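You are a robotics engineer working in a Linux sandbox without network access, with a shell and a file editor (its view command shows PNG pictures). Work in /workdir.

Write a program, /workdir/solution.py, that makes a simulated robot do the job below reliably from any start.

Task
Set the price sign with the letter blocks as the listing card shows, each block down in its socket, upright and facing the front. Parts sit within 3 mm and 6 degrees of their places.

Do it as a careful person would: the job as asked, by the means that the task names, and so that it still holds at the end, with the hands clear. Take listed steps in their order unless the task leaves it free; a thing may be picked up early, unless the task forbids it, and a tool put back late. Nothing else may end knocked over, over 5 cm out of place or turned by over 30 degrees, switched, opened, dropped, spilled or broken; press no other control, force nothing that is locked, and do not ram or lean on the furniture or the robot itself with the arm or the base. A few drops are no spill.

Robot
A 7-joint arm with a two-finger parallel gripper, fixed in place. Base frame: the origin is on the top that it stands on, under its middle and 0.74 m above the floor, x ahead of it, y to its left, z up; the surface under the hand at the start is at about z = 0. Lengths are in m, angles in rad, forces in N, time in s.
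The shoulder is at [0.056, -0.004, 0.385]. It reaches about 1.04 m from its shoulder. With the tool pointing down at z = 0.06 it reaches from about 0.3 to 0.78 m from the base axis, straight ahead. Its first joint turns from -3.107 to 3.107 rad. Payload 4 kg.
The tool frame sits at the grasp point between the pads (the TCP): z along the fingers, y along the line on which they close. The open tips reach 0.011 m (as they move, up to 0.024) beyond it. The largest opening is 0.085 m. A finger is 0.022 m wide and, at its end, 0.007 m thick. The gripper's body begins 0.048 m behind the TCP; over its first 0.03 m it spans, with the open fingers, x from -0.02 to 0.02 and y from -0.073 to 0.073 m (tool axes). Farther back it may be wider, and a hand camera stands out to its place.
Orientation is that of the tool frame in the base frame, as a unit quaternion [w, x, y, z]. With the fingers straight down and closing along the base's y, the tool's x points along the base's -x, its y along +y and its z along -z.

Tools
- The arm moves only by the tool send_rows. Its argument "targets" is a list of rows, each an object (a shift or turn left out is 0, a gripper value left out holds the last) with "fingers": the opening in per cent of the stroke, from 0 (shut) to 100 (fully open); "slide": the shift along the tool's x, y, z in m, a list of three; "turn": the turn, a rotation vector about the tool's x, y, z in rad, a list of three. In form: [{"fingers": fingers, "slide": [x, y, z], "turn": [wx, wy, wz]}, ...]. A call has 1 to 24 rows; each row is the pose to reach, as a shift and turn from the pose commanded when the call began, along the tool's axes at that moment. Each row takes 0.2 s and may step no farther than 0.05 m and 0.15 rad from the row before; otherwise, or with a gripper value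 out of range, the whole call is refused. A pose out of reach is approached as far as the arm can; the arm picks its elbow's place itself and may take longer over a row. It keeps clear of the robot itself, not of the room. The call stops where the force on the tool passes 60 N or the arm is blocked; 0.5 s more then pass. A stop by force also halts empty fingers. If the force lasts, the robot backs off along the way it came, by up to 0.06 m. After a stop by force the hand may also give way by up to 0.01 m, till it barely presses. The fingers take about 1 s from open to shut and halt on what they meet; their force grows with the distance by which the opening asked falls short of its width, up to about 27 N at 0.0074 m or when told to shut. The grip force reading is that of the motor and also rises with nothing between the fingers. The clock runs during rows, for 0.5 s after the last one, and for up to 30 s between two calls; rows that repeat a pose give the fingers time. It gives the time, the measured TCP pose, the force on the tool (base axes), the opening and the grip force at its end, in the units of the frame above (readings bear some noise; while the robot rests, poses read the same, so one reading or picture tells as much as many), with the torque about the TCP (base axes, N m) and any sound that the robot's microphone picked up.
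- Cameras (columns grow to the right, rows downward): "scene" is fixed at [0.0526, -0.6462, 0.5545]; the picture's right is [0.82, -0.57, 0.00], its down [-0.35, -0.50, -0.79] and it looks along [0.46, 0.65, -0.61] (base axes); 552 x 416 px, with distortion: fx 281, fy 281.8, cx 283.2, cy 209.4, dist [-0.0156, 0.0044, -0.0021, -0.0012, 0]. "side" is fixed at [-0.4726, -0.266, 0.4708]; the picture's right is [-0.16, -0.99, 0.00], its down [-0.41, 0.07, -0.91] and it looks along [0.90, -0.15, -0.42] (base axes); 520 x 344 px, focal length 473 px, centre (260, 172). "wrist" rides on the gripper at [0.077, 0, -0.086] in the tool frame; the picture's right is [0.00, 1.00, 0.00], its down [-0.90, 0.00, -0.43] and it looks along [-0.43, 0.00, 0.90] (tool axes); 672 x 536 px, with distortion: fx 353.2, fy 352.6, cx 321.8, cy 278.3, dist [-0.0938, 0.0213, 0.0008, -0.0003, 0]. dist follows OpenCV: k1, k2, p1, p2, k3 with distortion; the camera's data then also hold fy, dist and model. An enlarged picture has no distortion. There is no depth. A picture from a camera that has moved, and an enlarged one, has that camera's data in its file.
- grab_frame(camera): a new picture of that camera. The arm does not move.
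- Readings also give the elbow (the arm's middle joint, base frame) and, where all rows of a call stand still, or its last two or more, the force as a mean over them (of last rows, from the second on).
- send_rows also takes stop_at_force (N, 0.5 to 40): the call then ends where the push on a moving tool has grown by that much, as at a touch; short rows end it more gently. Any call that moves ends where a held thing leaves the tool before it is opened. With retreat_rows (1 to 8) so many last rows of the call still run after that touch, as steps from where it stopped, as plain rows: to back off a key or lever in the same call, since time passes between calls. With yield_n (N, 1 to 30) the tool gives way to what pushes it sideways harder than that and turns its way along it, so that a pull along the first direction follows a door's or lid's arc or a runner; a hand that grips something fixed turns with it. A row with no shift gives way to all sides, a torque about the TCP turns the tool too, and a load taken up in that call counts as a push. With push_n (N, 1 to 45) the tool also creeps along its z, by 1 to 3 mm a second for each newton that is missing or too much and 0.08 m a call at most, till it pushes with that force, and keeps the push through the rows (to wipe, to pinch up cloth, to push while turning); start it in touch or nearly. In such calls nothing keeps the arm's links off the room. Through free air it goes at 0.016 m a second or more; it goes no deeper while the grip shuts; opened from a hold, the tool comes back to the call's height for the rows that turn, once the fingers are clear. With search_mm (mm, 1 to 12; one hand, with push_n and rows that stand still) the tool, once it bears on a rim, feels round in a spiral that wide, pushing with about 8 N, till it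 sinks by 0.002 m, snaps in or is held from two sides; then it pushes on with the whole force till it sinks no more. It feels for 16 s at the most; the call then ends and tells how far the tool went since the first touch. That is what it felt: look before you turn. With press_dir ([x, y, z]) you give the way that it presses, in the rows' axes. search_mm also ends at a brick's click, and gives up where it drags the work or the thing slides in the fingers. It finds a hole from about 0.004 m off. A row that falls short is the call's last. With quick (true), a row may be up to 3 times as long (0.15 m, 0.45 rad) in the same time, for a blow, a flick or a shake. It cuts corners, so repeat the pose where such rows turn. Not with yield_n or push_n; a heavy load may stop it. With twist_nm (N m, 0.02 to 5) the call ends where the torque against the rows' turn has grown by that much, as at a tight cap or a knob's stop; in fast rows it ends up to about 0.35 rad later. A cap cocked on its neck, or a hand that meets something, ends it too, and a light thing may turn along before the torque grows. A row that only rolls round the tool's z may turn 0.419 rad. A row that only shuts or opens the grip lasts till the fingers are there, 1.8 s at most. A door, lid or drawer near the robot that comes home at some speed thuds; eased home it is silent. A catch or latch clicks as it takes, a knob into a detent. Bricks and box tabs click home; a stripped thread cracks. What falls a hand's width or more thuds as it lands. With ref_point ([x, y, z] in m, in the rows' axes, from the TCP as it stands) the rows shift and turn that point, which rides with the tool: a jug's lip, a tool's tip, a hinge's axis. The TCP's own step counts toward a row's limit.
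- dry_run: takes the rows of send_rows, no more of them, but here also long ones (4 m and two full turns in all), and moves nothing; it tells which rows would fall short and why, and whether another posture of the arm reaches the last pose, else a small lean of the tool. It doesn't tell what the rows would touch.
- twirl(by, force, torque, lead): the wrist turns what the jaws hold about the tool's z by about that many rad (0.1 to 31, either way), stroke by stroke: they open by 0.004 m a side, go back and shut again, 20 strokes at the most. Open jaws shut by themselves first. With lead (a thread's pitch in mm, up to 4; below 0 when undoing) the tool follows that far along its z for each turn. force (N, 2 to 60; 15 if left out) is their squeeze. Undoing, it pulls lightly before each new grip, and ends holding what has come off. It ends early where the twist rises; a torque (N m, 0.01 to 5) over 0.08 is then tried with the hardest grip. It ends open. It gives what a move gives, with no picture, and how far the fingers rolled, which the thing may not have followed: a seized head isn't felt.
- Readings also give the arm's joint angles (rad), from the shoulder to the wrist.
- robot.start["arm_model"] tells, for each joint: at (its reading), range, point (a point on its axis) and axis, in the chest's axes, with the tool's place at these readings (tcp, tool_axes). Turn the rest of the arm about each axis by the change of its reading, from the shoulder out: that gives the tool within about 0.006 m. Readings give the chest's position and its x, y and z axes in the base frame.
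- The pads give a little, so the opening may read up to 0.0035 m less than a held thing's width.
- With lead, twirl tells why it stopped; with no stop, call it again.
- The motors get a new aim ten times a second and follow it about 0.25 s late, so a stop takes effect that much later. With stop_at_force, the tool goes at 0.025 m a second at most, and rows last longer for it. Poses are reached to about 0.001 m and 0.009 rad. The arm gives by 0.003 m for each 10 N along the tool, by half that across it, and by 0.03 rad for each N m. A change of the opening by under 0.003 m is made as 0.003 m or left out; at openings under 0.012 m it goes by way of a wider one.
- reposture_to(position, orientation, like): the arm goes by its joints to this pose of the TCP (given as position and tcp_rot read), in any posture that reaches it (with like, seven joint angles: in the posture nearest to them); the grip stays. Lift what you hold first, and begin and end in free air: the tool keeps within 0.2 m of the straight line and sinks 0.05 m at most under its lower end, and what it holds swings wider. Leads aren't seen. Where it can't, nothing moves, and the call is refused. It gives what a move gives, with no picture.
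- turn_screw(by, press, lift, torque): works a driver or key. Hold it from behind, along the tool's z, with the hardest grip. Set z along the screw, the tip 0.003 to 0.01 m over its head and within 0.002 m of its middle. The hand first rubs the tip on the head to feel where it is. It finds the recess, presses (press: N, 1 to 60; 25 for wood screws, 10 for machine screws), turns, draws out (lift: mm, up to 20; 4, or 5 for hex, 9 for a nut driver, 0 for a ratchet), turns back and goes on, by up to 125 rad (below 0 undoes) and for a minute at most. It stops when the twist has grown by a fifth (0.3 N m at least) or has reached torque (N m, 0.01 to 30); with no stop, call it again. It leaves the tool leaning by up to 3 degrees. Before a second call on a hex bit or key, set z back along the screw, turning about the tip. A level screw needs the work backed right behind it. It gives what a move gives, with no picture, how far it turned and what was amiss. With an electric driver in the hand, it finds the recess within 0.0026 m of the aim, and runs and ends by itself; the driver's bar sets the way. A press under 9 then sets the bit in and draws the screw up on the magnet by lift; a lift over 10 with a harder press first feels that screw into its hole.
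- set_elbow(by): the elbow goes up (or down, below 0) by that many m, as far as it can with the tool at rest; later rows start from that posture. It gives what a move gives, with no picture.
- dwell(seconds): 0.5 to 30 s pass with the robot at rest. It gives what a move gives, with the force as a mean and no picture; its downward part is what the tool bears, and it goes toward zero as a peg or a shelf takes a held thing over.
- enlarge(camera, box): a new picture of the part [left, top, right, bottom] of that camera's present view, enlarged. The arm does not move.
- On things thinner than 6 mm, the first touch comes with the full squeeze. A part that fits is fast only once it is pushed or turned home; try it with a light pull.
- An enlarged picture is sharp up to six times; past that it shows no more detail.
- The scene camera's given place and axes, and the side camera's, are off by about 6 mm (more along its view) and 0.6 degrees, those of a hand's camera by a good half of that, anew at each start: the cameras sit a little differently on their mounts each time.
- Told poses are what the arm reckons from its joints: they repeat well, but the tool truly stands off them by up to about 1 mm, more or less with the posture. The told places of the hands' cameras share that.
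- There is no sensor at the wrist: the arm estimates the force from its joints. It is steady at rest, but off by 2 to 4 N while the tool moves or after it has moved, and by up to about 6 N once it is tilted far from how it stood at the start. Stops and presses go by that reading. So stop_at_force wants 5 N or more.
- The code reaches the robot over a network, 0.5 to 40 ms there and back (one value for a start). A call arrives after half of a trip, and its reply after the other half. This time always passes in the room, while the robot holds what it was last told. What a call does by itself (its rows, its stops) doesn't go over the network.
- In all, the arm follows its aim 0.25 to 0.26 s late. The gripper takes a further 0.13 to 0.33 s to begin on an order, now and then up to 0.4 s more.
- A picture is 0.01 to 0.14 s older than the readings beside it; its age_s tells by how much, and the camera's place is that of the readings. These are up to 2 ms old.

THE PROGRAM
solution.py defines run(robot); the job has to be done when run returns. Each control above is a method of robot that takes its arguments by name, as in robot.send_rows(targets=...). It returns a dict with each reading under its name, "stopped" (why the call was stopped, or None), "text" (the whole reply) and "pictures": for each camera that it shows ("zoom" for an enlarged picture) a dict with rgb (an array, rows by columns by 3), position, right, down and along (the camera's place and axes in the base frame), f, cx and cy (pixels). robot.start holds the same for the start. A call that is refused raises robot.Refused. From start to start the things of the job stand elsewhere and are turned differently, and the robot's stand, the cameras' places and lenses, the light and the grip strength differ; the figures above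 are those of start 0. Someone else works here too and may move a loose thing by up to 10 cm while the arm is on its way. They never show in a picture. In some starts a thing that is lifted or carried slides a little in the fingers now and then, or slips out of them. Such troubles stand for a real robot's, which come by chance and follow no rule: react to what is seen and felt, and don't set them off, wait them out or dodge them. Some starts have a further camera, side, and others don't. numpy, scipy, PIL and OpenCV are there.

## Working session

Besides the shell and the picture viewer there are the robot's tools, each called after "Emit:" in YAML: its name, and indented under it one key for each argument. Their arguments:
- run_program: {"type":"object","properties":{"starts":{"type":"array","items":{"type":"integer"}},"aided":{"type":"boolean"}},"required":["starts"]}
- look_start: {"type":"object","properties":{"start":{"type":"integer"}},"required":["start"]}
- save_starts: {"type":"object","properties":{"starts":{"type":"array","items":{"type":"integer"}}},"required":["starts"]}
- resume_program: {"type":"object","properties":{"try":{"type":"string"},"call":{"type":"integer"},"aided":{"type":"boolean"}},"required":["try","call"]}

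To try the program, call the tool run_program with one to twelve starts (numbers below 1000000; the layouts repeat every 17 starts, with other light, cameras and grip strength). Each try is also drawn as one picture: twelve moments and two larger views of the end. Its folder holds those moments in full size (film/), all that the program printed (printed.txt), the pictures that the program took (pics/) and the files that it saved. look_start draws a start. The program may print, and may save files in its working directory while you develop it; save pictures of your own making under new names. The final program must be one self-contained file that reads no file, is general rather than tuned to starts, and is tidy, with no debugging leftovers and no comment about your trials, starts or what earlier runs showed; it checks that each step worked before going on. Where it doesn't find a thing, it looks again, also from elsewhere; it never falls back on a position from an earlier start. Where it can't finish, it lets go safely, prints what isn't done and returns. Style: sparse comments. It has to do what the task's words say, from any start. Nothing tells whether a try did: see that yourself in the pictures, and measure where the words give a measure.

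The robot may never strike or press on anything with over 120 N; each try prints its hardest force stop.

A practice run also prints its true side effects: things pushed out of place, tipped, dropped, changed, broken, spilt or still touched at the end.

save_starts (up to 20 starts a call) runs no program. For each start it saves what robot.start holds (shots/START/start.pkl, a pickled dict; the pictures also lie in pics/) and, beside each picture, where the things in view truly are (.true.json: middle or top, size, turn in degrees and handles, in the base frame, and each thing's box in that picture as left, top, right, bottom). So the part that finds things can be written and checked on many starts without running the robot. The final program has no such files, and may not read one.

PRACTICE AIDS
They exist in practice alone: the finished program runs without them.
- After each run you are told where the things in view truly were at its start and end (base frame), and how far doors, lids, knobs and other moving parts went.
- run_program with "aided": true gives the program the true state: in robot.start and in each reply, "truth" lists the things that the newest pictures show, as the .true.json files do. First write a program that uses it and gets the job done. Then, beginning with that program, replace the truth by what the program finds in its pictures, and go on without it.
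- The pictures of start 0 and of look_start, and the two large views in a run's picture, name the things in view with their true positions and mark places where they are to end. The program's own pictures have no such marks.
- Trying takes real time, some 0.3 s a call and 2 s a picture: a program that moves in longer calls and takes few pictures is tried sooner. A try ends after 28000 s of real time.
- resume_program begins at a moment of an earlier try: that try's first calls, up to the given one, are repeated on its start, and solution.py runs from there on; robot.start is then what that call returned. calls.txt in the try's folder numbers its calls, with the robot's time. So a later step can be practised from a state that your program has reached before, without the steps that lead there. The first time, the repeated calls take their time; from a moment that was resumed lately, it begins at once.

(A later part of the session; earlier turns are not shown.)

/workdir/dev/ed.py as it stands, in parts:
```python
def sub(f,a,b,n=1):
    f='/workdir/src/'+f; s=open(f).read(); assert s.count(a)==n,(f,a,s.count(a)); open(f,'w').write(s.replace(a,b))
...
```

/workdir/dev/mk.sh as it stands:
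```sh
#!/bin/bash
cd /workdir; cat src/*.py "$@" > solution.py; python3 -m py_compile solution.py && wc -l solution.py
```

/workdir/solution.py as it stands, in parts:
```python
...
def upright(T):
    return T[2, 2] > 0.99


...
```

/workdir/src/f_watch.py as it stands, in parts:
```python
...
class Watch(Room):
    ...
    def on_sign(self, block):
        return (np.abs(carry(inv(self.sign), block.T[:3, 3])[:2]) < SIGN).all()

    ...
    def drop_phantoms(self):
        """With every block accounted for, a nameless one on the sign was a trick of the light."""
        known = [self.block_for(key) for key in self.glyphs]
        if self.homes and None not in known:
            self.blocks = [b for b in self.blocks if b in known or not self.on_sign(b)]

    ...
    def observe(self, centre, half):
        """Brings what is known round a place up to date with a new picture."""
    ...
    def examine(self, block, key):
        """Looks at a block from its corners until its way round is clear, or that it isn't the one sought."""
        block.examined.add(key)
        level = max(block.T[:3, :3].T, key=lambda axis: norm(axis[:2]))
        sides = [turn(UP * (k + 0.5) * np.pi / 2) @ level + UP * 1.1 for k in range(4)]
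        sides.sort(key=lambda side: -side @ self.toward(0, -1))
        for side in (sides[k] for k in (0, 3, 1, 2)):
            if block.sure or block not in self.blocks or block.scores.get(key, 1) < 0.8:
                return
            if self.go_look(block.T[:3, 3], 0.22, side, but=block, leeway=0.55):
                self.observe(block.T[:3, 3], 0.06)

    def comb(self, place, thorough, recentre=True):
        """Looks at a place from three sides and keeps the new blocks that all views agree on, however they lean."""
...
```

View /workdir/view/m.png

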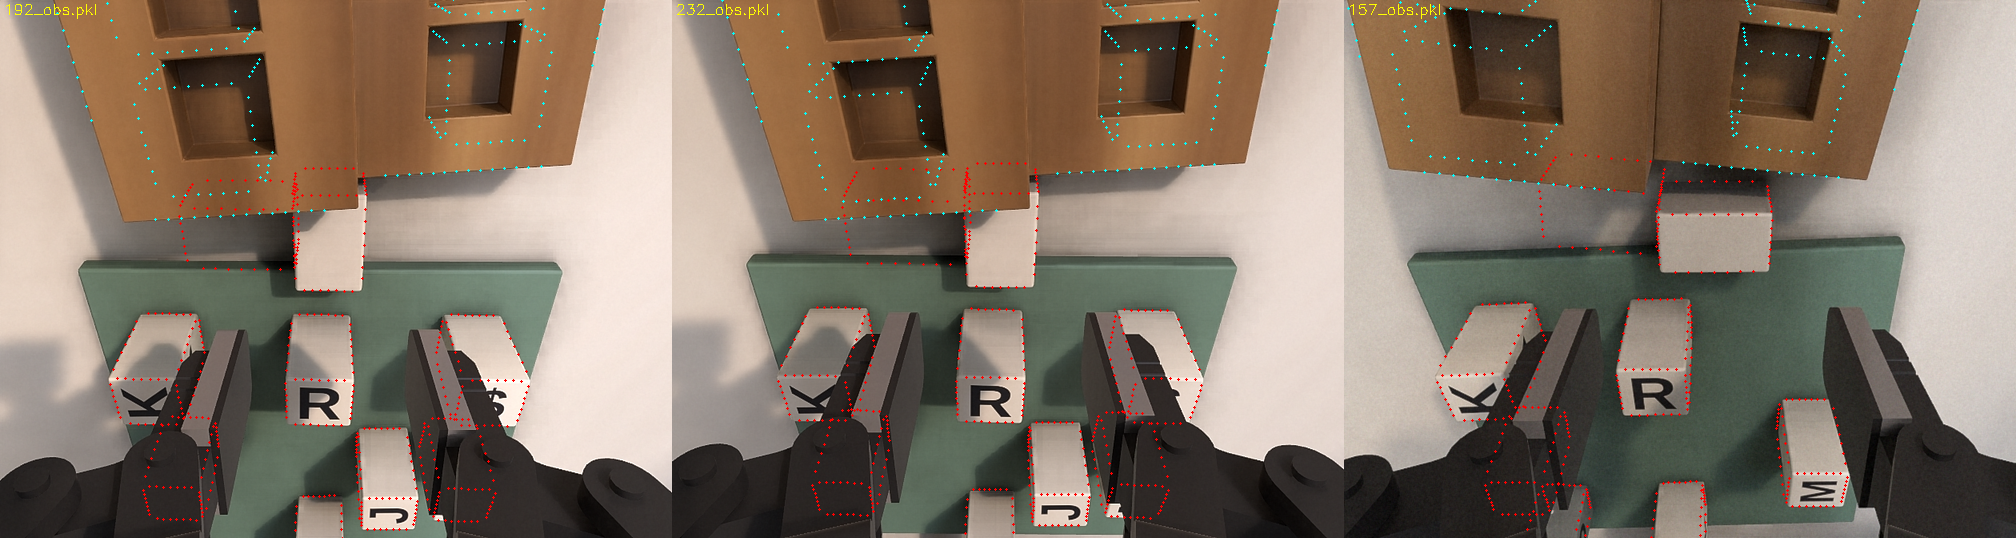

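```bash
cd /workdir; cat src/bb_read.py
```

```text
# ---------------------------------------------------------------- reading

def ink(view, points, stroke):
    """How much darker than the paper around it each point is, in log units; `stroke` is in grid steps."""
    light = view.sample(points, 0.5).mean(2)
    size = int(stroke) | 1
    paper = cv2.morphologyEx(cv2.GaussianBlur(light, (0, 0), 1), cv2.MORPH_CLOSE, np.ones((size, size)))
    return np.maximum(paper - light, 0)


def signature(marks):
    """A glyph's shape freed of its place and size, and its aspect; None for a blank face."""
    strength = np.percentile(marks, 96)
    if strength < 0.3:
        return None
    count, labels, stats, _ = cv2.connectedComponentsWithStats((marks > strength / 2).astype(np.uint8))
    middle = labels[marks.shape[0] // 5:-marks.shape[0] // 5, marks.shape[1] // 5:-marks.shape[1] // 5]
    inner = np.bincount(middle.ravel(), minlength=count)
    keep = (inner > 0.25 * stats[:, 4]) & (stats[:, 4] > 0.005 * marks.size) & (np.arange(count) > 0)
    if stats[keep, 4].sum() < 0.035 * marks.size:
        return None
    shape = np.clip(2 * marks / strength - 0.5, 0, 1) * cv2.dilate(keep[labels].astype(np.uint8), np.ones((3, 3)))
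    m = cv2.moments(shape.astype(np.float32))
    spread = np.sqrt(np.array([m["mu20"], m["mu02"]]) / m["m00"]) + 1e-3
    x, y = np.meshgrid(*(m[k] / m["m00"] + np.linspace(-2.7, 2.7, 64) * s for k, s in zip(("m10", "m01"), spread)))
    shape = cv2.remap(shape.astype(np.float32), x.astype(np.float32), y.astype(np.float32), cv2.INTER_LINEAR)
    shape = cv2.GaussianBlur(shape, (0, 0), 1.5)[::2, ::2].ravel()
    return unit(shape - shape.mean()), np.log(spread[0] / spread[1])


def likeness(a, b):
    return float(a[0] @ b[0] - 0.5 * max(abs(a[1] - b[1]) - 0.08, 0))


def cell(socket):
    """A cell of the card, in the frame of the middle of the card's foot."""
    face = pose(R=turn(EX * (np.pi / 2 - CARD_LEAN)))
    return face @ pose([(socket[1] - 2.5) * CELL_PITCH, CELL_UP[socket[0]], 0])


def flat_pose(model, seen):
    """The level pose that takes the model's points nearest to the seen ones."""
    a, b = (p[:, 0] + 1j * p[:, 1] for p in (model, seen))
    R = turn(UP * np.angle(np.sum((b - b.mean()) * np.conj(a - a.mean()))))
    return pose((seen.mean(0) - R @ model.mean(0)) * [1, 1, 0], R)


def find_card(view, guess):
    """The card's pose, from large glyphs that stand as the sign's sockets do."""
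    points = grid(guess @ cell(("front", 2.5)) @ pose([0, 0.06, 0]), 0.55, 0.3, 0.0015)
    mask = (ink(view, points, 17) > 0.4) & view.within(points)
    mask = cv2.morphologyEx(mask.astype(np.uint8), cv2.MORPH_OPEN, np.ones((3, 3)))
    rays = np.array([points[y + h // 2, x + w // 2] - view.eye
                     for x, y, w, h, _ in cv2.connectedComponentsWithStats(mask)[2][1:]
                     if 17 < h < 60 and 6 < w < 50]).reshape(-1, 3)
    rays = rays[rays[:, 2] < -0.02]
    cells = np.array([cell(s)[:3, 3] for s in SOCKETS])
    seen = view.eye + rays[None] * ((cells[:, 2:] - view.eye[2]) / rays[:, 2])[..., None]
    best, least = None, 0.008
    for i, j in itertools.permutations(range(len(rays)), 2):
        if abs(norm(seen[0, i] - seen[5, j]) - 5 * CELL_PITCH) < 0.03:
            card = flat_pose(cells[[0, 5]], seen[[0, 5], [i, j]])
            nearest = seen[np.arange(len(cells)), norm(seen - carry(card, cells)[:, None]).argmin(1)]
            card = flat_pose(cells, nearest)
            error = norm(nearest - carry(card, cells))
            if error.mean() < least and error.max() < 0.018:
                best, least = card, error.mean()
    return best


def read_card(view, card):
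    glyphs = {s: signature(ink(view, grid(card @ cell(s), 0.03, 0.038, 0.0006), 36)) for s in SOCKETS}
    return glyphs if all(glyphs.values()) else None


def card_boxes(card):
    """The card with its prop, and the wall that it stands before."""
    face = placed(span((-CARD[0] / 2, CARD[0] / 2), (0, CARD[1]), (-0.07, 0.005)),
                  pose(R=turn(EX * (np.pi / 2 - CARD_LEAN))))
    return placed(joined([face, span((-0.22, 0.22), (0.1, 0.2), (0, 0.15)),
                          span((-0.7, 0.7), (0.19, 0.6), (0, 2))]), card)


# A block's faces as seen from outside: pose and half height. Its top and its front bear the glyph.
FACES = [(pose(UP * BLOCK[2]), BLOCK[0]), (pose(-UP * BLOCK[2], turn(EX * np.pi)), BLOCK[0])] + [
    (pose(R=turn(UP * k * np.pi / 2)) @ pose(-EY * BLOCK[1], turn(EX * np.pi / 2)), BLOCK[2]) for k in range(4)]
LABELS = [F @ pose(EY * (half - BLOCK[0]) * 0.9) for F, half in FACES]
MARKED = (0, 2)
SAME_SHAPE = [pose(R=turn(EX * flip) @ turn(UP * k * np.pi / 2)) for flip in (0, np.pi) for k in range(4)]


def read_label(T, sights):
    """(seen, glyph) of the upper square of a face, from the view that shows it best."""
    coarse = grid(T, 0.009, 0.009, 0.0045).reshape(-1, 3) + T[:3, 2] * 0.0005
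    best, most = None, 15
    for view, blockers, drift in sights:
        at = drift @ T
        slant = unit(view.eye - at[:3, 3]) @ at[:3, 2]
        pixels = slant * 0.024 / view.pixel(at[:3, 3])
        if slant > 0.25 and pixels > most and view.sees(carry(drift, coarse), blockers).all():
            best, most = (view, at), pixels
    if best is None:
        return False, None
    return True, signature(ink(best[0], grid(best[1], 0.0105, 0.0108, 0.0003), 27))


class Block:
    """A block's pose and how well its glyph matches each known one. Once `sure`, the pose has the glyph's axes."""

    def __init__(self, T, socket=None):
        self.T = T
        self.socket = socket
        self.sights = []
        self.scores = {}
        self.sure = False
        self.examined = set()
        self.shunned = []

    def shows(self, key):
        return key in self.scores and 1 - self.scores[key] < min(0.08, 2 * (1.002 - max(self.scores.values())))

    def label(self, F):
        return read_label(self.T @ F, [(v, b, then @ inv(self.T)) for v, b, then in self.sights])

    def read(self, view, blockers, glyphs):
        """Adds a view, and tries each way round that the block may lie. Spare blocks are known by their tops alone."""
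        self.sights = self.sights[-3:] + [(view, blockers, self.T)]
        options = []
        for S in SAME_SHAPE:
            faces = [self.label(S @ F) for F in LABELS]
            (_, top), (_, front) = (faces[k] for k in MARKED)
            plausible = all((glyph is not None) == (k in MARKED) for k, (seen, glyph) in enumerate(faces) if seen)
            scores = {}
            for key, glyph in glyphs.items():
                shown = [g for g in ([top, top, front] * plausible if key in SOCKETS else [top]) if g]
                if shown:
                    scores[key] = np.mean([likeness(glyph, g) for g in shown])
            if scores:
                options.append((S, scores))
        if not options:
            return
        S, self.scores = max(options, key=lambda o: max(o[1].values()))
        key = max(self.scores, key=self.scores.get)
        rival = max((scores.get(key, 0) for other, scores in options if other is not S), default=0)
        self.sure = sum(map(self.shows, glyphs)) == 1 and self.scores[key] - rival > (0.25 if key in SOCKETS else 0.08)
        self.T = self.T @ S
        self.sights = [(v, b, then @ S) for v, b, then in self.sights]


def inked(view, point):
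    """The view with only the dark strokes left in it."""
    size = int(0.006 / view.pixel(point)) | 1
    light = cv2.GaussianBlur(view.levels[0].mean(2), (0, 0), 0.0002 / view.pixel(point))
    strokes = copy.copy(view)
    strokes.levels = {0: cv2.morphologyEx(light, cv2.MORPH_BLACKHAT, np.ones((size, size)))}
    return strokes


def take_print(view, T):
    """The glyphs that a block turns to the camera, as points in its frame and their ink; None if there is none."""
    eye = carry(inv(T), view.eye)
    faces = [grid(F, 0.0102, half - 0.002, 0.0004) for F, half in (FACES[k] for k in MARKED)
             if unit(eye - F[:3, 3]) @ F[:3, 2] > 0.2]
    if not faces:
        return None
    points = np.concatenate(faces)
    return points, inked(view, T[:3, 3]).sample(carry(T, points))


def follow_print(view, T, axes, points, marks):
    """The pose of a gripped block that brings its glyphs onto the picture's, and how well they then match."""
    strokes = inked(view, T[:3, 3])

    def moved(step):
        return nudged(T, np.concatenate([axes @ step[:3], axes @ step[3:]]))

    def plain(image, blur):
        image = cv2.GaussianBlur(np.minimum(image, np.percentile(image, 90)), (0, 0), blur).ravel()
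        return unit(image - image.mean())

    def seen(step, blur):
        return plain(strokes.sample(carry(moved(step), points)), blur)

    def refined(step, shift, swing):
        freedom = np.array([shift, 0.001, 0.004, 0.002, swing, 0.01])
        for blur in (2.5, 2.5, 2.5, 1.2, 1.2, 1.2):
            wanted, now = plain(marks, blur), seen(step, blur)
            J = np.stack([(seen(step + d, blur) - seen(step - d, blur)) / 0.06 for d in np.diag(freedom) * 0.03], 1)
            noise = max(0.1 * norm(wanted - now), 0.01)
            step = step + freedom * np.linalg.solve(J.T @ J + noise ** 2 * np.eye(6),
                                                    J.T @ (wanted - now) - noise ** 2 * step / freedom)
        return step, now @ wanted

    rough = plain(marks, 2.5)
    step = max((np.array([0, 0, z, 0, pitch, 0]) for z in np.arange(-12, 17) * 0.001 for pitch in (0, -0.25, 0.25)),
               key=lambda s: seen(s, 2.5) @ rough - 0.15 * abs(s[4]))
    # One picture tells little about depth and swing, so they count only where they are plain.
    step, match = refined(step, 0.002, 0.05)
    if abs(step[4]) < 0.08:
        step, match = refined(step * [1, 1, 1, 1, 0, 1], 0.00005, 0.0001)
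    return moved(step), match


# ---------------------------------------------------------------- finding things

def wooden_places(view, centre):
    """Level patches of wood colour that have about the sign's size, the likeliest first."""
    found = [(norm(half - SIGN), T) for least in (0.15, 0.22, 0.32, 0.42)
             for area, T, half in patches(view, functools.partial(is_wood, least=least),
                                          np.array([*centre[:2], 0.03]), 0.6, 0.003)
             if 0.012 < area < 0.05 and half[0] < 0.15]
    places = []
    for _, T in sorted(found, key=lambda f: f[0]):
        if all(norm((T - other)[:3, 3]) > 0.03 for other in places):
            places.append(T)
    return places


def sign_near(view, model, places):
    """The best fit of the sign from round these poses, or None."""
    best, most = None, 0.7
    for place, x, y in itertools.product(places, *[(0, -0.011, 0.011)] * 2):
        T, share, count = fit([view], model, place @ pose([x, y, 0]), (0.008, 0.005, 0.003, 0.002, 0.002),
                              NOTHING, LEVEL_ANY_HEIGHT)
        if share > most and count > 80:
            best, most = T, share
    return best


def spot_sign(view, centre, model):
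    places = [T @ pose(R=turn(UP * flip)) for T in wooden_places(view, centre) for flip in (0, np.pi)]
    T = sign_near(view, model, places)
    return None if T is None else shifted(T, -UP * T[2, 3])


def roughness(view, spot, half):
    """The strongest edges on the table round a spot; infinite if it is out of sight."""
    points = grid(pose(spot), half, half, 0.002)
    if not view.sees(points[::5, ::5].reshape(-1, 3), NOTHING).all():
        return np.inf
    colours = view.sample(points, 0.002 / view.pixel(spot))
    return np.percentile(np.abs(colours - cv2.GaussianBlur(colours, (0, 0), 2)).max(2), 99)


LYING = turn(EY * np.pi / 2)


def top_faces(view, centre, half, height, lying, most):
    """Places and turns at which a level plane shows the outline of a block's upper face."""
    step = 0.001
    points = grid(pose([*centre[:2], height]), half, half, step)
    colours = view.sample(points, 0.5 * step / view.pixel(centre))
    tint = colours - white_of(view)
    coarse = points[::4, ::4]
    free = view.sees(coarse.reshape(-1, 3), NOTHING).reshape(coarse.shape[:2]).astype(np.uint8)
    pale = (np.ptp(tint, axis=2) < 0.2) & (colours.mean(2) > np.log(45))
    pale &= cv2.resize(free, pale.shape, interpolation=cv2.INTER_NEAREST) > 0
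    plausible = cv2.blur(pale.astype(np.float32), (17, 17)) > 0.45
    gx, gy = (cv2.Scharr(colours, cv2.CV_32F, *d) / 16 for d in ((1, 0), (0, 1)))
    xx, xy, yy = (gx * gx).mean(2), (gx * gy).mean(2), (gy * gy).mean(2)
    best, best_angle = np.zeros(pale.shape, np.float32), np.zeros(pale.shape)
    size, middle = pale.shape, (pale.shape[0] // 2,) * 2
    sides = (19, 12) if lying else (12, 12)
    for angle in np.radians(np.arange(0, 180 if lying else 90, 7.5)):
        c, s = np.cos(angle), -np.sin(angle)
        across = [np.sqrt(np.maximum(xx * a * a + 2 * xy * a * b + yy * b * b, 0)) for a, b in ((c, s), (-s, c))]
        M = cv2.getRotationMatrix2D(middle, -np.degrees(angle), 1)
        score = 1
        for k in range(2):
            edge = np.maximum(across[k] - 1.5 * across[1 - k] - 0.006, 0)
            edge = cv2.warpAffine((edge / (edge + 0.04)).astype(np.float32), M, size)
            length = 2 * sides[1 - k] - 3
            edge = cv2.blur(edge, (1, length) if k == 0 else (length, 1))
            edge = cv2.dilate(edge, np.ones((1, 2) if k == 0 else (2, 1)))
            for way in (-1, 1):
                score = score * (np.roll(edge, way * sides[k], 1 - k) + 0.06)
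        score = cv2.warpAffine(score ** 0.25, M, size, flags=cv2.INTER_LINEAR | cv2.WARP_INVERSE_MAP)
        best_angle[score > best] = angle
        best = np.maximum(best, score)
    best *= plausible
    rows, columns = np.nonzero((best == cv2.dilate(best, np.ones((9, 9)))) & (best > 0.3))
    order = np.argsort(-best[rows, columns])[:most]
    return [(points[r, c], best_angle[r, c], best[r, c]) for r, c in zip(rows[order], columns[order])]


def support(view, point, sign):
    """The heights of what a block at that place may stand on."""
    if sign is not None:
        local = carry(inv(sign), point)
        if (np.abs(local[:2]) < SIGN).all():
            return [ROW_TOP["back" if local[1] > 0 else "front"]]
    around = grid(pose([*point[:2], BOARD_TOP]), 0.028, 0.028, 0.004)
    green = is_green(view.sample(around, 1), white_of(view))[view.within(around)]
    share = green.mean() if len(green) else 0
    return [BOARD_TOP] * int(share > 0.08) + [0.0] * int(share < 0.4)


def looks_pale(view, T, blockers):
    """Whether each face in sight has a block's colour."""
    white = white_of(view)
    for F, half in FACES:
        face = T @ F
        points = grid(face, 0.0095, half - 0.0025, 0.0019)
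        shown = view.sees(points.reshape(-1, 3) + face[:3, 2] * 0.0005, blockers)
        if unit(view.eye - face[:3, 3]) @ face[:3, 2] > 0.12 and shown.mean() > 0.25:
            colours = view.sample(points, 1).reshape(-1, 3)[shown]
            unprinted = colours[colours.mean(1) >= np.percentile(colours.mean(1), 35)]
            if is_pale(unprinted, white, shaded=face[2, 2] < 0.8).mean() < 0.7:
                return False
    return True


CLEARLY, HARDLY = 0.68, 0.42


def edge_share(view, T, blockers):
    """The share of a block's edges that show in the view; None if too few are in sight."""
    _, _, offsets, contrast = match_edges(view, block_edges, T, 0.0015, blockers)
    if len(offsets) < 20:
        return None
    near = np.abs(offsets) < max(0.0008, 1.2 * view.pixel(T[:3, 3]))
    return np.mean(near * np.interp(contrast, (0.015, 0.035), (0, 1)))


def fit_block(view, T, blockers, reaches=(0.002, 0.001), freedom=LEVEL):
    T = fit([view], block_edges, T, reaches, blockers, freedom)[0]
    return T, edge_share(view, T, blockers)


def block_at(view, T, blockers, **options):
    """The fitted pose if the view clearly shows a block there, else None."""
    T, share = fit_block(view, T, blockers, **options)
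    return T if share and share > CLEARLY and looks_pale(view, T, blockers) else None


def spot_blocks(view, centre, half, sign, known):
    """Poses of the blocks that the view shows besides the known things."""
    found = []
    for lying, tops in ((False, (0.043, 0.056, 0.075)), (True, (0.027, 0.046, 0.068))):
        size = BLOCK[0] if lying else BLOCK[2]
        for height in tops:
            for top, angle, _ in top_faces(view, centre, half, height, lying, 24):
                if hidden(view.eye, top[None] - UP * 0.002, known)[0]:
                    continue
                for ground in (0.0, BOARD_TOP, *ROW_TOP.values()):
                    at = view.eye + (top - view.eye) * (ground + 2 * size - view.eye[2]) / (top[2] - view.eye[2])
                    if abs(at[2] - height) < 0.012 and ground in support(view, at, sign):
                        T = pose(at - UP * size, turn(UP * angle) @ (LYING if lying else np.eye(3)))
                        found.append(fit_block(view, T, known))
    chosen = []
    for T, _ in sorted((f for f in found if f[1] and f[1] > HARDLY), key=lambda f: -f[1]):
        taken = joined([known, *map(block_box, chosen)])
        if clearance(block_box(T), taken) > -0.002 and not hidden(view.eye, T[None, :3, 3], taken)[0]:
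            T = block_at(view, T, taken, reaches=(0.001, 0.001))
            if T is not None:
                chosen.append(T)
    return chosen


# ---------------------------------------------------------------- blocks that lean

ATTITUDES = np.array([turn(UP * 2.4 * k) @ turn(EX * np.arccos((k + 0.5) / 170)) @ turn(UP * spin * np.pi / 14)
                      for k in range(170) for spin in range(7)])
SLOPES = 12
DOT = 0.0015


def block_layers(view, points, explained):
    """On a grid of points: how well an edge of each slope shows, and lastly where a block's colour is unexplained."""
    colours = view.sample(points, 0.4 * DOT / view.pixel(points.mean((0, 1))))
    gx, gy = (cv2.Scharr(colours, cv2.CV_32F, *d) / 16 for d in ((1, 0), (0, 1)))
    layers = []
    for angle in np.arange(SLOPES) * np.pi / SLOPES:
        c, s = np.cos(angle), np.sin(angle)
        edge = np.maximum(norm(gy * c - gx * s) - 1.5 * norm(gx * c + gy * s) - 0.012, 0)
        dx, dy = round(3 * c), round(3 * s)
        stroke = cv2.line(np.zeros((7, 7), np.float32), (3 - dx, 3 - dy), (3 + dx, 3 + dy), 1)
        edge = cv2.filter2D((edge / (edge + 0.04)).astype(np.float32), -1, stroke / stroke.sum())
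        layers.append(3 * np.log(1 + cv2.dilate(edge, np.ones((2, 2))) / 0.1))
    pale = cv2.morphologyEx(np.uint8(is_pale(colours, white_of(view))), cv2.MORPH_CLOSE, np.ones((4, 4)))
    beyond = view.eye + 1.5 * (points[::2, ::2] - view.eye)
    new = np.uint8(view.sees(beyond.reshape(-1, 3), explained)).reshape(beyond.shape[:2])
    return np.uint8([*layers, pale * (5 + 7 * cv2.resize(new, pale.shape))]) * view.within(points)


def block_scores(view, spots, explained):
    """How much of a block shows, by attitude and by dot of a plane across the line of sight; and each spot's dot."""
    sight = view.eye - spots.mean(0)
    plane = pose(spots.mean(0), turn(unit(np.cross(UP, sight)) * np.arccos(unit(sight)[2])))
    turns = plane[:3, :3].T @ ATTITUDES
    near = np.where(turns[:, 2] > 0, BLOCK, -BLOCK)

    def dots(local):
        return local[:, 1::-1] * [-1, 1] * norm(sight) / (norm(sight) - local[:, 2:]) / DOT

    def probe(point):
        return dots((turns @ (near * point)[..., None])[..., 0])

    probes = [(SLOPES, probe(point)) for point in corners(np.eye(4), 0.65)]
    for k, sides in itertools.product(range(3), ((0.97, 0.97), (0.97, -0.97), (-0.97, 0.97))):
        a, b = (probe(np.roll([end, *sides], k)) for end in (-0.48, 0.48))
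        slope = np.round(np.arctan2(*(b - a).T) / np.pi * SLOPES).astype(int) % SLOPES
        probes += [(slope, a), (slope, b)]
    at = np.round(dots(carry(inv(plane), spots))).astype(int)
    half, rim = np.abs(at).max(), 20
    layers = block_layers(view, grid(plane, *[(half + rim) * DOT] * 2, DOT), explained)
    windows = np.lib.stride_tricks.sliding_window_view(layers, [2 * half + 1] * 2, (1, 2))
    scores = sum(windows[(layer, *np.round(rim + offset).astype(int).T)] for layer, offset in probes)
    return scores.reshape(len(turns), -1), (at + half) @ [2 * half + 1, 1]


def agreement(views, T, blockers, play=0.0):
    """How well the views that have a block in sight bear its pose out, each within `play`; and their number."""
    shares = []
    for view in views:
        own = fit_block(view, T, blockers, freedom=NEARLY_STILL)[0] if play else T
        own = own if apart(own, T)[0] < play else T
        share = edge_share(view, own, blockers)
        if share is not None:
            shares.append(share * looks_pale(view, own, blockers))
    return ((np.mean(shares) + min(shares)) / 2 if shares else 0), len(shares)


def leaning_block(views, centre, half, solids, explained):
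    """The pose, in any attitude, of a further block that the views agree on; or None."""
    guesses = []
    for height in (0.026, 0.07):
        spots = np.concatenate([grid(pose([*centre[:2], height + z]), half, half, 0.002).reshape(-1, 3)
                                for z in np.arange(-7, 15) * 0.002])
        maps = [block_scores(view, spots, explained) for view in views]
        likely = np.argsort(-sum(scores.max(0)[dot].astype(int) for scores, dot in maps))[:20000]
        total = sum(scores[:, dot[likely]].astype(np.int16) for scores, dot in maps)
        best = total.max(0)
        for _ in range(25):
            k = best.argmax()
            guesses.append(pose(spots[likely[k]], ATTITUDES[total[:, k].argmax()]))
            best[norm(spots[likely] - spots[likely[k]]) < 0.005] = 0
    found, most = None, CLEARLY
    for T in guesses:
        T = fit(views, block_edges, T, (0.003, 0.002, 0.0015, 0.001), solids, FREE)[0]
        share, count = agreement(views, T, solids)
        if share > most and count > 1 and underside(T) > -0.003 and clearance(block_box(T), explained) > -0.003:
            found, most = T, share
    return found
```

```bash
cd /workdir; cp -r src /tmp/src_021; PYTHONPATH=dev python3 - <<'EOF'
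from ed import *
sub('f_watch.py','''"""With every block accounted for, a nameless one on the sign was a trick of the light."""''','''"""With every block accounted for, a nameless one that lies, or is on the sign, is a trick of the light."""''')
sub('f_watch.py','''if b in known or not self.on_sign(b)]''','''if b in known or (upright(b.T) and not self.on_sign(b))]''')
sub('g_job.py','''        self.observe(block.T[:3, 3], 0.06)
        tool = block.T @ grasp.pose''','''        self.observe(block.T[:3, 3], 0.06)
        self.drop_phantoms()
        tool = block.T @ grasp.pose''')
EOF
awk 'length>120' src/*.py; cat dev/tail_drop.py dev/tail_seed.py; tail -c 1500 solution.py
```

```text
import random
DROP = dict(n=0, rows=None, held=None, rnd=None, p=0.4, most=4, seed=1)
_fo = Arm.follow
def follow(self, poses, opening=None, **o):
    job = JOB[0]; D = DROP
    if D['rnd'] is None: D['rnd'] = random.Random(int(abs(self.robot.start['position'][0]) * 1e4) + D['seed'])
    if job.held is None: D['held'] = None
    elif D['held'] is not job.held:
        D['held'] = job.held
        D['rows'] = D['rnd'].randint(4, 24) if D['n'] < D['most'] and D['rnd'].random() < D['p'] else None
    if job.held is not None and D['rows'] is not None and opening is None and 'push_n' not in o:
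        if D['rows'] < len(poses):
            k = D['rows']; D['rows'] = None; D['n'] += 1
            if k > 12: _fo(self, poses[:k - 6], **o); poses = poses[k - 6:]; k = 6
            part = poses[:k + 3]; rows = self.rows(part)
            for r in rows[k:]: r['fingers'] = percent(job.width + 0.004)
            self.state = self.robot.send_rows(targets=rows); self.aim = part[-1]
            _fo(self, [self.aim], job.width + 0.004)
            _fo(self, [self.aim], 0)
            log('DROP', bname(job.held), mm(self.tool[:3, 3]), self.opening)
            if self.opening < 0.01: return 'dropped'
            return _fo(self, poses[k + 3:], **o)
        D['rows'] -= len(poses)
    return _fo(self, poses, opening, **o)
Arm.follow = follow
DROP.update(p=0.4, most=4, seed=11)
ces
def hindrances(self, b):
    for k in _hi(self, b): log('hindrance', TXT[k]); yield k
Job.hindrances = hindrances

import random
DROP = dict(n=0, rows=None, held=None, rnd=None, p=0.4, most=4, seed=1)
_fo = Arm.follow
def follow(self, poses, opening=None, **o):
    job = JOB[0]; D = DROP
    if D['rnd'] is None: D['rnd'] = random.Random(int(abs(self.robot.start['position'][0]) * 1e4) + D['seed'])
    if job.held is None: D['held'] = None
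    elif D['held'] is not job.held:
        D['held'] = job.held
        D['rows'] = D['rnd'].randint(4, 24) if D['n'] < D['most'] and D['rnd'].random() < D['p'] else None
    if job.held is not None and D['rows'] is not None and opening is None and 'push_n' not in o:
        if D['rows'] < len(poses):
            k = D['rows']; D['rows'] = None; D['n'] += 1
            if k > 12: _fo(self, poses[:k - 6], **o); poses = poses[k - 6:]; k = 6
            part = poses[:k + 3]; rows = self.rows(part)
            for r in rows[k:]: r['fingers'] = percent(job.width + 0.004)
            self.state = self.robot.send_rows(targets=rows); self.aim = part[-1]
            _fo(self, [self.aim], job.width + 0.004)
            _fo(self, [self.aim], 0)
            log('DROP', bname(job.held), mm(self.tool[:3, 3]), self.opening)
            if self.opening < 0.01: return 'dropped'
            return _fo(self, poses[k + 3:], **o)
        D['rows'] -= len(poses)
    return _fo(self, poses, opening, **o)
Arm.follow = follow
DROP.update(p=0.4, most=4, seed=11)
```

```bash
cd /workdir; cat src/a_geom.py src/c_arm.py src/d_eyes.py
```

```text
"""Sets the price sign: reads the listing card, finds the letter blocks and seats each in its socket."""
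import copy
import functools
import itertools
from collections import Counter, namedtuple

import cv2
import numpy as np
from scipy.spatial.transform import Rotation

EX, EY, UP = np.eye(3)

# Part sizes in m. Blocks and sign have x to the right, y to the back and z up.
BLOCK = np.array([0.012, 0.012, 0.019])
BLOCK_ROUNDING = 0.0012
BOARD_TOP = 0.008
SIGN = np.array([0.105, 0.068])
ROW_Y = {"back": 0.034, "front": -0.034}
ROW_TOP = {"back": 0.044, "front": 0.022}
PITCH = 0.030
RIM = 0.01265
SOCKET_DEPTH = 0.012
SOCKETS = [("back", c) for c in range(6)] + [("front", c) for c in (0, 1, 3, 4, 5)]
CARD = np.array([0.42, 0.305])
CARD_LEAN = np.radians(30)
CELL_PITCH = 0.0642
CELL_UP = {"back": 0.1815, "front": 0.061}

STROKE = 0.085
CAMERA = np.array([0.077, 0.0, -0.086])
FINGERS_DOWN = np.diag([1.0, -1.0, -1.0])


class Stuck(Exception):
    """A step could not be done."""


# ---------------------------------------------------------------- geometry

def norm(v):
    return np.linalg.norm(v, axis=-1)


def unit(v):
    return v / np.maximum(norm(v), 1e-12)[..., None]


def wrap(angle):
    return (angle + np.pi) % (2 * np.pi) - np.pi


def turn(vector):
    return cv2.Rodrigues(np.asarray(vector, float))[0]


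def turn_vector(R):
    return Rotation.from_matrix(R).as_rotvec()


def pose(p=(0, 0, 0), R=None):
    T = np.eye(4)
    T[:3, 3] = p
    if R is not None:
        T[:3, :3] = R
    return T


def inv(T):
    return pose(-T[:3, :3].T @ T[:3, 3], T[:3, :3].T)


def carry(T, points):
    return np.asarray(points) @ T[:3, :3].T + T[:3, 3]


def shifted(T, by):
    return pose(T[:3, 3] + by, T[:3, :3])


def apart(A, B):
    return norm(A[:3, 3] - B[:3, 3]), norm(turn_vector(A[:3, :3].T @ B[:3, :3]))


def upright(T):
    return T[2, 2] > 0.99


def heading(T):
    return np.arctan2(T[1, 0], T[0, 0])


def box(centre, half, R=None):
    """A set of boxes is an array of rows: centre, half sizes, axes."""
    return np.concatenate([centre, half, (np.eye(3) if R is None else R).ravel()])[None]


def span(x, y, z):
    ends = np.array([x, y, z], float)
    return box(ends.mean(1), np.abs(ends[:, 1] - ends[:, 0]) / 2)


def drum(x, y, radius, z, n=4):
    half = [radius, radius * np.tan(np.pi / 2 / n), abs(z[1] - z[0]) / 2]
    return joined(box([x, y, np.mean(z)], half, turn(UP * np.pi * k / n)) for k in range(n))


def joined(sets):
    return np.concatenate([np.zeros((0, 15)), *sets])


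def placed(boxes, T):
    axes = T[:3, :3] @ boxes[:, 6:].reshape(-1, 3, 3)
    return np.hstack([carry(T, boxes[:, :3]), boxes[:, 3:6], axes.reshape(-1, 9)])


def block_box(T):
    return box(T[:3, 3], BLOCK, T[:3, :3])


def corners(T, half):
    return carry(T, np.array(list(itertools.product((-1, 1), repeat=3))) * half)


def underside(T):
    return T[2, 3] - np.abs(T[2, :3]) @ BLOCK


def clearance(a, b, most=0.02):
    """Least gap between two sets of boxes by separating axes; below 0 they overlap."""
    Ra, Rb = a[:, 6:].reshape(-1, 3, 3), b[:, 6:].reshape(-1, 3, 3)
    local = np.einsum("nmi,mik->nmk", a[:, None, :3] - b[None, :, :3], Rb)
    rough = norm(np.maximum(np.abs(local) - b[None, :, 3:6], 0)) - norm(a[:, 3:6])[:, None]
    i, j = np.nonzero(rough < most)
    if not len(i):
        return most
    A, B = Ra[i].transpose(0, 2, 1), Rb[j].transpose(0, 2, 1)
    axes = unit(np.concatenate([A, B, np.cross(A[:, :, None], B[:, None]).reshape(-1, 9, 3)], 1))
    gaps = (np.abs(axes @ (a[i, :3] - b[j, :3])[:, :, None])
            - np.abs(axes @ Ra[i]) @ a[i, 3:6, None] - np.abs(axes @ Rb[j]) @ b[j, 3:6, None])[..., 0]
    gaps[norm(axes) < 0.5] = -np.inf
    return min(most, gaps.max(1).min())


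def hidden(eye, points, boxes, grow=0.0):
    """Which points lie behind or inside one of the boxes."""
    R, half = boxes[:, 6:].reshape(-1, 3, 3), boxes[:, 3:6] + grow
    origin = np.einsum("mi,mik->mk", eye - boxes[:, :3], R)
    way = np.einsum("ni,mik->nmk", points - eye, R) + 1e-12
    t0, t1 = (-half - origin) / way, (half - origin) / way
    enter, leave = np.minimum(t0, t1).max(2), np.maximum(t0, t1).min(2)
    return ((enter < leave) & (enter > 0) & (enter < 1)).any(1)


def tip_reach(opening):
    return np.sqrt(0.0572 ** 2 - (opening / 2 - 0.0055) ** 2) - 0.0326


HAND_BODY = joined([
    span((-0.02, 0.02), (-0.03, 0.03), (-0.048, -0.07)),
    span((-0.02, 0.02), (-0.055, 0.055), (-0.062, -0.103)),
    drum(0, 0, 0.04, (-0.103, -0.33)),
    span((-0.056, -0.03), (-0.014, 0.014), (-0.084, -0.123)),
    span((0.03, 0.079), (-0.049, 0.049), (-0.139, -0.169)),
    span((0.035, 0.07), (-0.006, 0.006), (-0.103, -0.128)),
    box([0.082, 0, -0.1], [0.013, 0.015, 0.013], turn(EY * -0.445))])

STAND = joined([
    span((-0.087, 0.121), (-0.128, 0.216), (0.064, 0.101)),
    drum(0, 0, 0.115, (0, 0.064), 8),
    drum(0.06, 0, 0.05, (0.1, 0.45)),
    drum(-0.05, 0.17, 0.045, (0.1, 1.0))])


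@functools.lru_cache(maxsize=64)
def hand_boxes(opening):
    h, tip = opening / 2, tip_reach(opening)
    low, high = np.array([0, h + 0.023, tip - 0.049]), np.array([0, 0.061, tip - 0.097])
    link = high - low
    finger = joined([
        span((-0.011, 0.011), (h, h + 0.007), (tip - 0.04, tip)),
        span((-0.008, 0.008), (h + 0.007, h + 0.0135), (tip - 0.04, tip - 0.006)),
        span((-0.014, 0.014), (h, h + 0.018), (tip - 0.056, tip - 0.038)),
        box((low + high) / 2, [0.015, 0.007, norm(link) / 2 + 0.007],
            turn(EX * np.arctan2(link[1], -link[2]))),
        span((-0.02, 0.02), (h - 0.012, h + 0.012), (tip - 0.057, -0.07))])
    return joined([HAND_BODY, finger, placed(finger, pose(R=turn(UP * np.pi)))])


NOTHING = joined([])
SIGN_BOXES = joined([span((-SIGN[0], SIGN[0]), (0, SIGN[1]), (0, ROW_TOP["back"])),
                     span((-SIGN[0], SIGN[0]), (-SIGN[1], 0), (0, ROW_TOP["front"]))])


def socket_mouth(socket):
    row, column = socket
    return np.array([(column - 2.5) * PITCH, ROW_Y[row], ROW_TOP[row]])


def seat(sign, socket):
    return sign @ pose(socket_mouth(socket) + UP * (BLOCK[2] - SOCKET_DEPTH))


# ---------------------------------------------------------------- the arm

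def tool_turn(yaw, tilt):
    return turn(tilt) @ turn(UP * yaw) @ FINGERS_DOWN


def yaw_and_tilt(R):
    axis = np.cross(-UP, R[:, 2])
    tilt = unit(axis) * np.arctan2(norm(axis), -R[2, 2])
    return heading(turn(-tilt) @ R), tilt


def percent(opening):
    return float(np.clip(100 * opening / STROKE, 0, 100))


class Arm:
    def __init__(self, robot):
        self.robot = robot
        self.state = robot.start
        self.aim = self.tool
        model = robot.start["arm_model"]
        joints = np.array(model["point"]) + robot.start["chest position"]
        self.shoulder = np.array([joints[0, 0], joints[0, 1], joints[1, 2]])
        self.wrist_back = norm(np.array(model["tcp"]) - model["point"][5])
        self.upper, self.fore = norm(joints[3] - joints[1]), norm(joints[5] - joints[3])
        self.nearest = abs(self.upper + self.fore * np.exp(1j * model["range"][3][1]))

    @property
    def tool(self):
        w, x, y, z = self.state["tcp_rot"]
        return pose(self.state["position"], Rotation.from_quat([x, y, z, w]).as_matrix())

    @property
    def opening(self):
        return float(np.clip(self.state["opening"], 0, STROKE))

    def bearing(self, point):
        return np.arctan2(*(point - self.shoulder)[1::-1])

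    def wrist(self, T):
        return T[:3, 3] - T[:3, 2] * self.wrist_back - self.shoulder

    def roll(self, T):
        """The hand's turn from the middle of its last joint, where the camera is on the far side."""
        return wrap(yaw_and_tilt(T[:3, :3])[0] - self.bearing(self.shoulder + self.wrist(T)))

    def bend(self, T):
        """The hand's angle inward from the line of the forearm. Near zero the wrist may flip over."""
        out = self.wrist(T)
        cosine = (out @ out + self.fore ** 2 - self.upper ** 2) / (2 * norm(out) * self.fore)
        forearm = np.arctan2(out[2], norm(out[:2])) - np.arccos(np.clip(cosine, -1, 1))
        return forearm - np.arctan2(T[2, 2], T[:2, 2] @ unit(out[:2]))

    def slack(self, T):
        """How far the wrist is from the inner or outer end of its reach."""
        distance = norm(self.wrist(T))
        return min(distance - self.nearest, self.upper + self.fore - distance)

    def reaches(self, T):
        return self.slack(T) > 0.012 and abs(self.roll(T)) < 2.5

    def into_reach(self, T):
        for _ in range(20):
            if self.slack(T) > 0.01:
                break
            out = self.wrist(T)
            T = shifted(T, unit(out * [1, 1, 0]) * (0.005 if norm(out) < self.nearest + 0.1 else -0.005))
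        return T

    def twisted(self):
        joints = self.state["joint angles"]
        return max(abs(joints[2]), abs(joints[4]) - 0.3) > 0.9

    def line(self, A, B, stride=0.04, ease=True):
        """Poses from A to B that never roll the hand through the end of its last joint."""
        (yaw_a, tilt_a), (yaw_b, tilt_b) = yaw_and_tilt(A[:3, :3]), yaw_and_tilt(B[:3, :3])
        swing = wrap(yaw_b - yaw_a)
        if abs(swing) > 1:
            rolled = self.roll(B) - self.roll(A)
            swing = rolled + wrap(swing - rolled)
        length = max(norm(B[:3, 3] - A[:3, 3]) / stride, (abs(swing) + norm(tilt_b - tilt_a)) / 0.135)
        count = max(1, int(np.ceil(length)))
        steps = np.ones(count)
        if ease and length > 1:
            steps = np.concatenate([[0.5], np.ones(max(count - 1, 1)), [0.5]])
        return [pose(A[:3, 3] + (B[:3, 3] - A[:3, 3]) * t,
                     tool_turn(yaw_a + swing * t, tilt_a + (tilt_b - tilt_a) * t))
                for t in np.cumsum(steps) / steps.sum()]

    def rows(self, poses):
        rows, last = [], np.zeros(3)
        for T in poses:
            step = inv(self.aim) @ T
            short = turn_vector(step[:3, :3])
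            last = min((short, short - 2 * np.pi * unit(short)), key=lambda v: norm(v - last))
            rows.append({"slide": step[:3, 3].tolist(), "turn": last.tolist()})
        return rows

    def can_follow(self, *ways):
        poses = [way[k] for way in ways for k in np.unique(np.linspace(len(way) - 1, 0, 24 // len(ways)).astype(int))]
        try:
            return "fall short" not in self.robot.dry_run(targets=self.rows(poses))["text"]
        except self.robot.Refused:
            return True

    def follow(self, poses, opening=None, **options):
        """Runs through the poses; gives why the arm stopped, or None."""
        poses = [T for A, B in itertools.pairwise([self.aim, *poses])
                 for T in ([B] if np.less(apart(A, B), (0.048, 0.145)).all() else self.line(A, B, ease=False))]
        for first in range(0, len(poses), 20):
            part = poses[first:first + 20]
            rows = self.rows(part)
            if opening is not None:
                rows = [dict(row, fingers=percent(opening)) for row in rows]
            self.state = self.robot.send_rows(targets=rows, **options)
            self.aim = part[-1]
            distance, angle = apart(self.tool, self.aim)
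            if self.state["stopped"] or "push_n" in options or distance > 0.004 or angle > 0.03:
                self.aim = self.tool
            if self.state["stopped"] or distance > 0.008 or angle > 0.06:
                return self.state["stopped"] or "fell short"
        return None

    def move(self, T, stride=0.04, **options):
        return self.follow(self.line(self.aim, T, stride) + [T], **options)

    def grip(self, opening):
        self.follow([self.aim], opening)

    def unwind(self):
        """Turns the camera outward and brings the joints to the middle of their ranges."""
        bearing = self.bearing(self.aim[:3, 3])
        x, y, z, w = Rotation.from_matrix(tool_turn(bearing, np.zeros(3))).as_quat()
        self.state = self.robot.reposture_to(position=self.aim[:3, 3].tolist(), orientation=[w, x, y, z],
                                             like=[bearing, 0.4, 0, 1.7, 0, 1.0, 0])
        self.aim = self.tool


# ---------------------------------------------------------------- the robot in its room

TABLE = span((-2, 2), (-2, 2), (-0.2, 0))
GAZE = unit(np.array([-0.18, 0.0, 1.0]))


class Room:
    """What is known of the table, and safe ways to move and look over it."""

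    def __init__(self, robot):
        self.robot = robot
        self.arm = Arm(robot)
        self.mount = np.eye(4)
        self.lens = robot.start["pictures"]["wrist"]
        self.lens_in_tool = inv(self.arm.tool) @ View(self.lens).told
        self.sign = None
        self.card = NOTHING
        self.boards = NOTHING
        self.blocks = []
        self.held = None
        self.in_hand = None

    def block_boxes(self, *but):
        return joined(block_box(b.T) for b in self.blocks if b not in but)

    def solids(self, *but):
        sign = NOTHING if self.sign is None else placed(SIGN_BOXES, self.sign)
        return joined([STAND, sign, self.block_boxes(*but)])

    def obstacles(self, *but):
        return joined([TABLE, self.card, self.boards, self.solids(*but)])

    def load(self, opening=None):
        hand = hand_boxes(round(self.arm.opening if opening is None else opening, 3))
        return hand if self.held is None else joined([hand, block_box(self.in_hand)])

    def route(self, goal, opening=None):
        """The lowest clear way to a pose, or None."""
        arm, obstacles = self.arm, self.obstacles()
        load = self.load() if opening is None else joined([self.load(), self.load(opening)])
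        ends = [(T, clearance(placed(load, T), obstacles)) for T in (arm.aim, goal)]

        def clear(T):
            least = min(gap - 0.001 + 0.2 * norm((T - end)[:2, 3]) for end, gap in ends)
            return clearance(placed(load, arm.into_reach(T)), obstacles) >= min(least, 0.012)

        if ends[1][1] < 0.001:
            return None
        for height in (0, 0.12, 0.14, 0.17, 0.21, 0.26, 0.32, 0.4):
            tops = [arm.into_reach(shifted(T, UP * (height - T[2, 3]))) if T[2, 3] < height - 0.005 else T
                    for T in (arm.aim, goal)]
            legs = [(A, B) for A, B in itertools.pairwise([arm.aim, *tops, goal]) if A is not B]
            if all(clear(T) for A, B in legs for T in arm.line(A, B, 0.015, ease=False)):
                stride = 0.04 if self.held is None else 0.03
                return [arm.into_reach(T) for A, B in legs for T in arm.line(A, B, stride)] + [goal]
        return None

    def go(self, way, opening=None):
        why = self.arm.follow(way, opening)
        if why:
            raise Stuck(f"the arm stopped on its way ({why})")

    def travel(self, goal, opening=None):
        way = self.route(goal, opening)
        if way is None:
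            raise Stuck("no clear way for the hand")
        self.go(way, opening)

    def view_from(self, tool):
        view = View(dict(self.lens, rgb=self.lens["rgb"][:1, :1]), self.mount, placed(self.load(), tool))
        view.told, view.size = tool @ self.lens_in_tool, np.array(self.lens["rgb"].shape[1::-1])
        return view

    def snap(self, points=None):
        """A picture from the hand, enlarged to those points."""
        frame = self.view_from(self.arm.tool)
        low, high = np.zeros(2), frame.size
        if points is not None:
            at = frame.project(points)
            low, high = np.maximum(at.min(0) - 6, low), np.minimum(at.max(0) + 6, high)
        if points is None or (high - low).min() < 40:
            picture = self.robot.grab_frame(camera="wrist")["pictures"]["wrist"]
        else:
            picture = self.robot.enlarge(camera="wrist", box=[int(v) for v in (*low, *high)])["pictures"]["zoom"]
        return View(picture, self.mount, frame.hand)

    def straighten(self):
        """Brings the elbow back on top where it has wandered to the side."""
        arm = self.arm
        if arm.twisted():
            arm.state = self.robot.set_elbow(by=0.3)
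            arm.aim = arm.tool
        if arm.twisted() and self.held is None:
            spot = carry(self.sign, [0, -0.1, 0.35])
            self.travel(arm.into_reach(pose(spot, tool_turn(arm.bearing(spot) + arm.roll(arm.aim) / 2, np.zeros(3)))))
            arm.unwind()

    def go_look(self, target, distance, side=UP, yaw=None, but=None, leeway=2):
        """Takes the camera to where it sees the target from about that side. False if there is no such place."""
        self.straighten()
        arm, options = self.arm, []
        yaws = arm.bearing(target) + np.arange(-6, 7) * np.pi / 8 if yaw is None else yaw + np.array([0, -0.3, 0.3])
        for turned, lean, far in itertools.product(yaws, np.arange(-0.45, 0.95, 0.15), (1, 1.2, 1.5)):
            R = turn(UP * turned) @ turn(EY * lean) @ FINGERS_DOWN
            T = pose(target - R @ (GAZE * distance * far + CAMERA), R)
            aside = norm(-R @ GAZE - unit(side))
            if arm.reaches(T) and arm.slack(T) > 0.02 and aside < leeway:
                cost = (3 * aside + 2 * (far - 1) + 0.3 * abs(lean) + 5 * max(0.25 - arm.bend(T), 0)
                        + 0.15 * abs(arm.roll(T) - arm.roll(arm.aim)) + 0.1 * abs(arm.roll(T)))
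                options.append((cost + (0 if yaw is None else abs(turned - yaw)), T))
        obstacles, load = joined([self.obstacles(), placed(TABLE, pose(UP * 0.05))]), self.load()
        for _, T in sorted(options, key=lambda o: o[0]):
            if (clearance(placed(load, T), obstacles, 0.04) > 0.03
                    and self.view_from(T).sees(target[None], self.solids(but))[0]):
                way = self.route(T)
                if way and arm.can_follow(way):
                    self.go(way + [T])
                    return True
        return False
```

```bash
cd /workdir; dev/mk.sh dev/tail.py dev/tail_drop.py dev/tail_seed.py
```

```text
2075 solution.py
```

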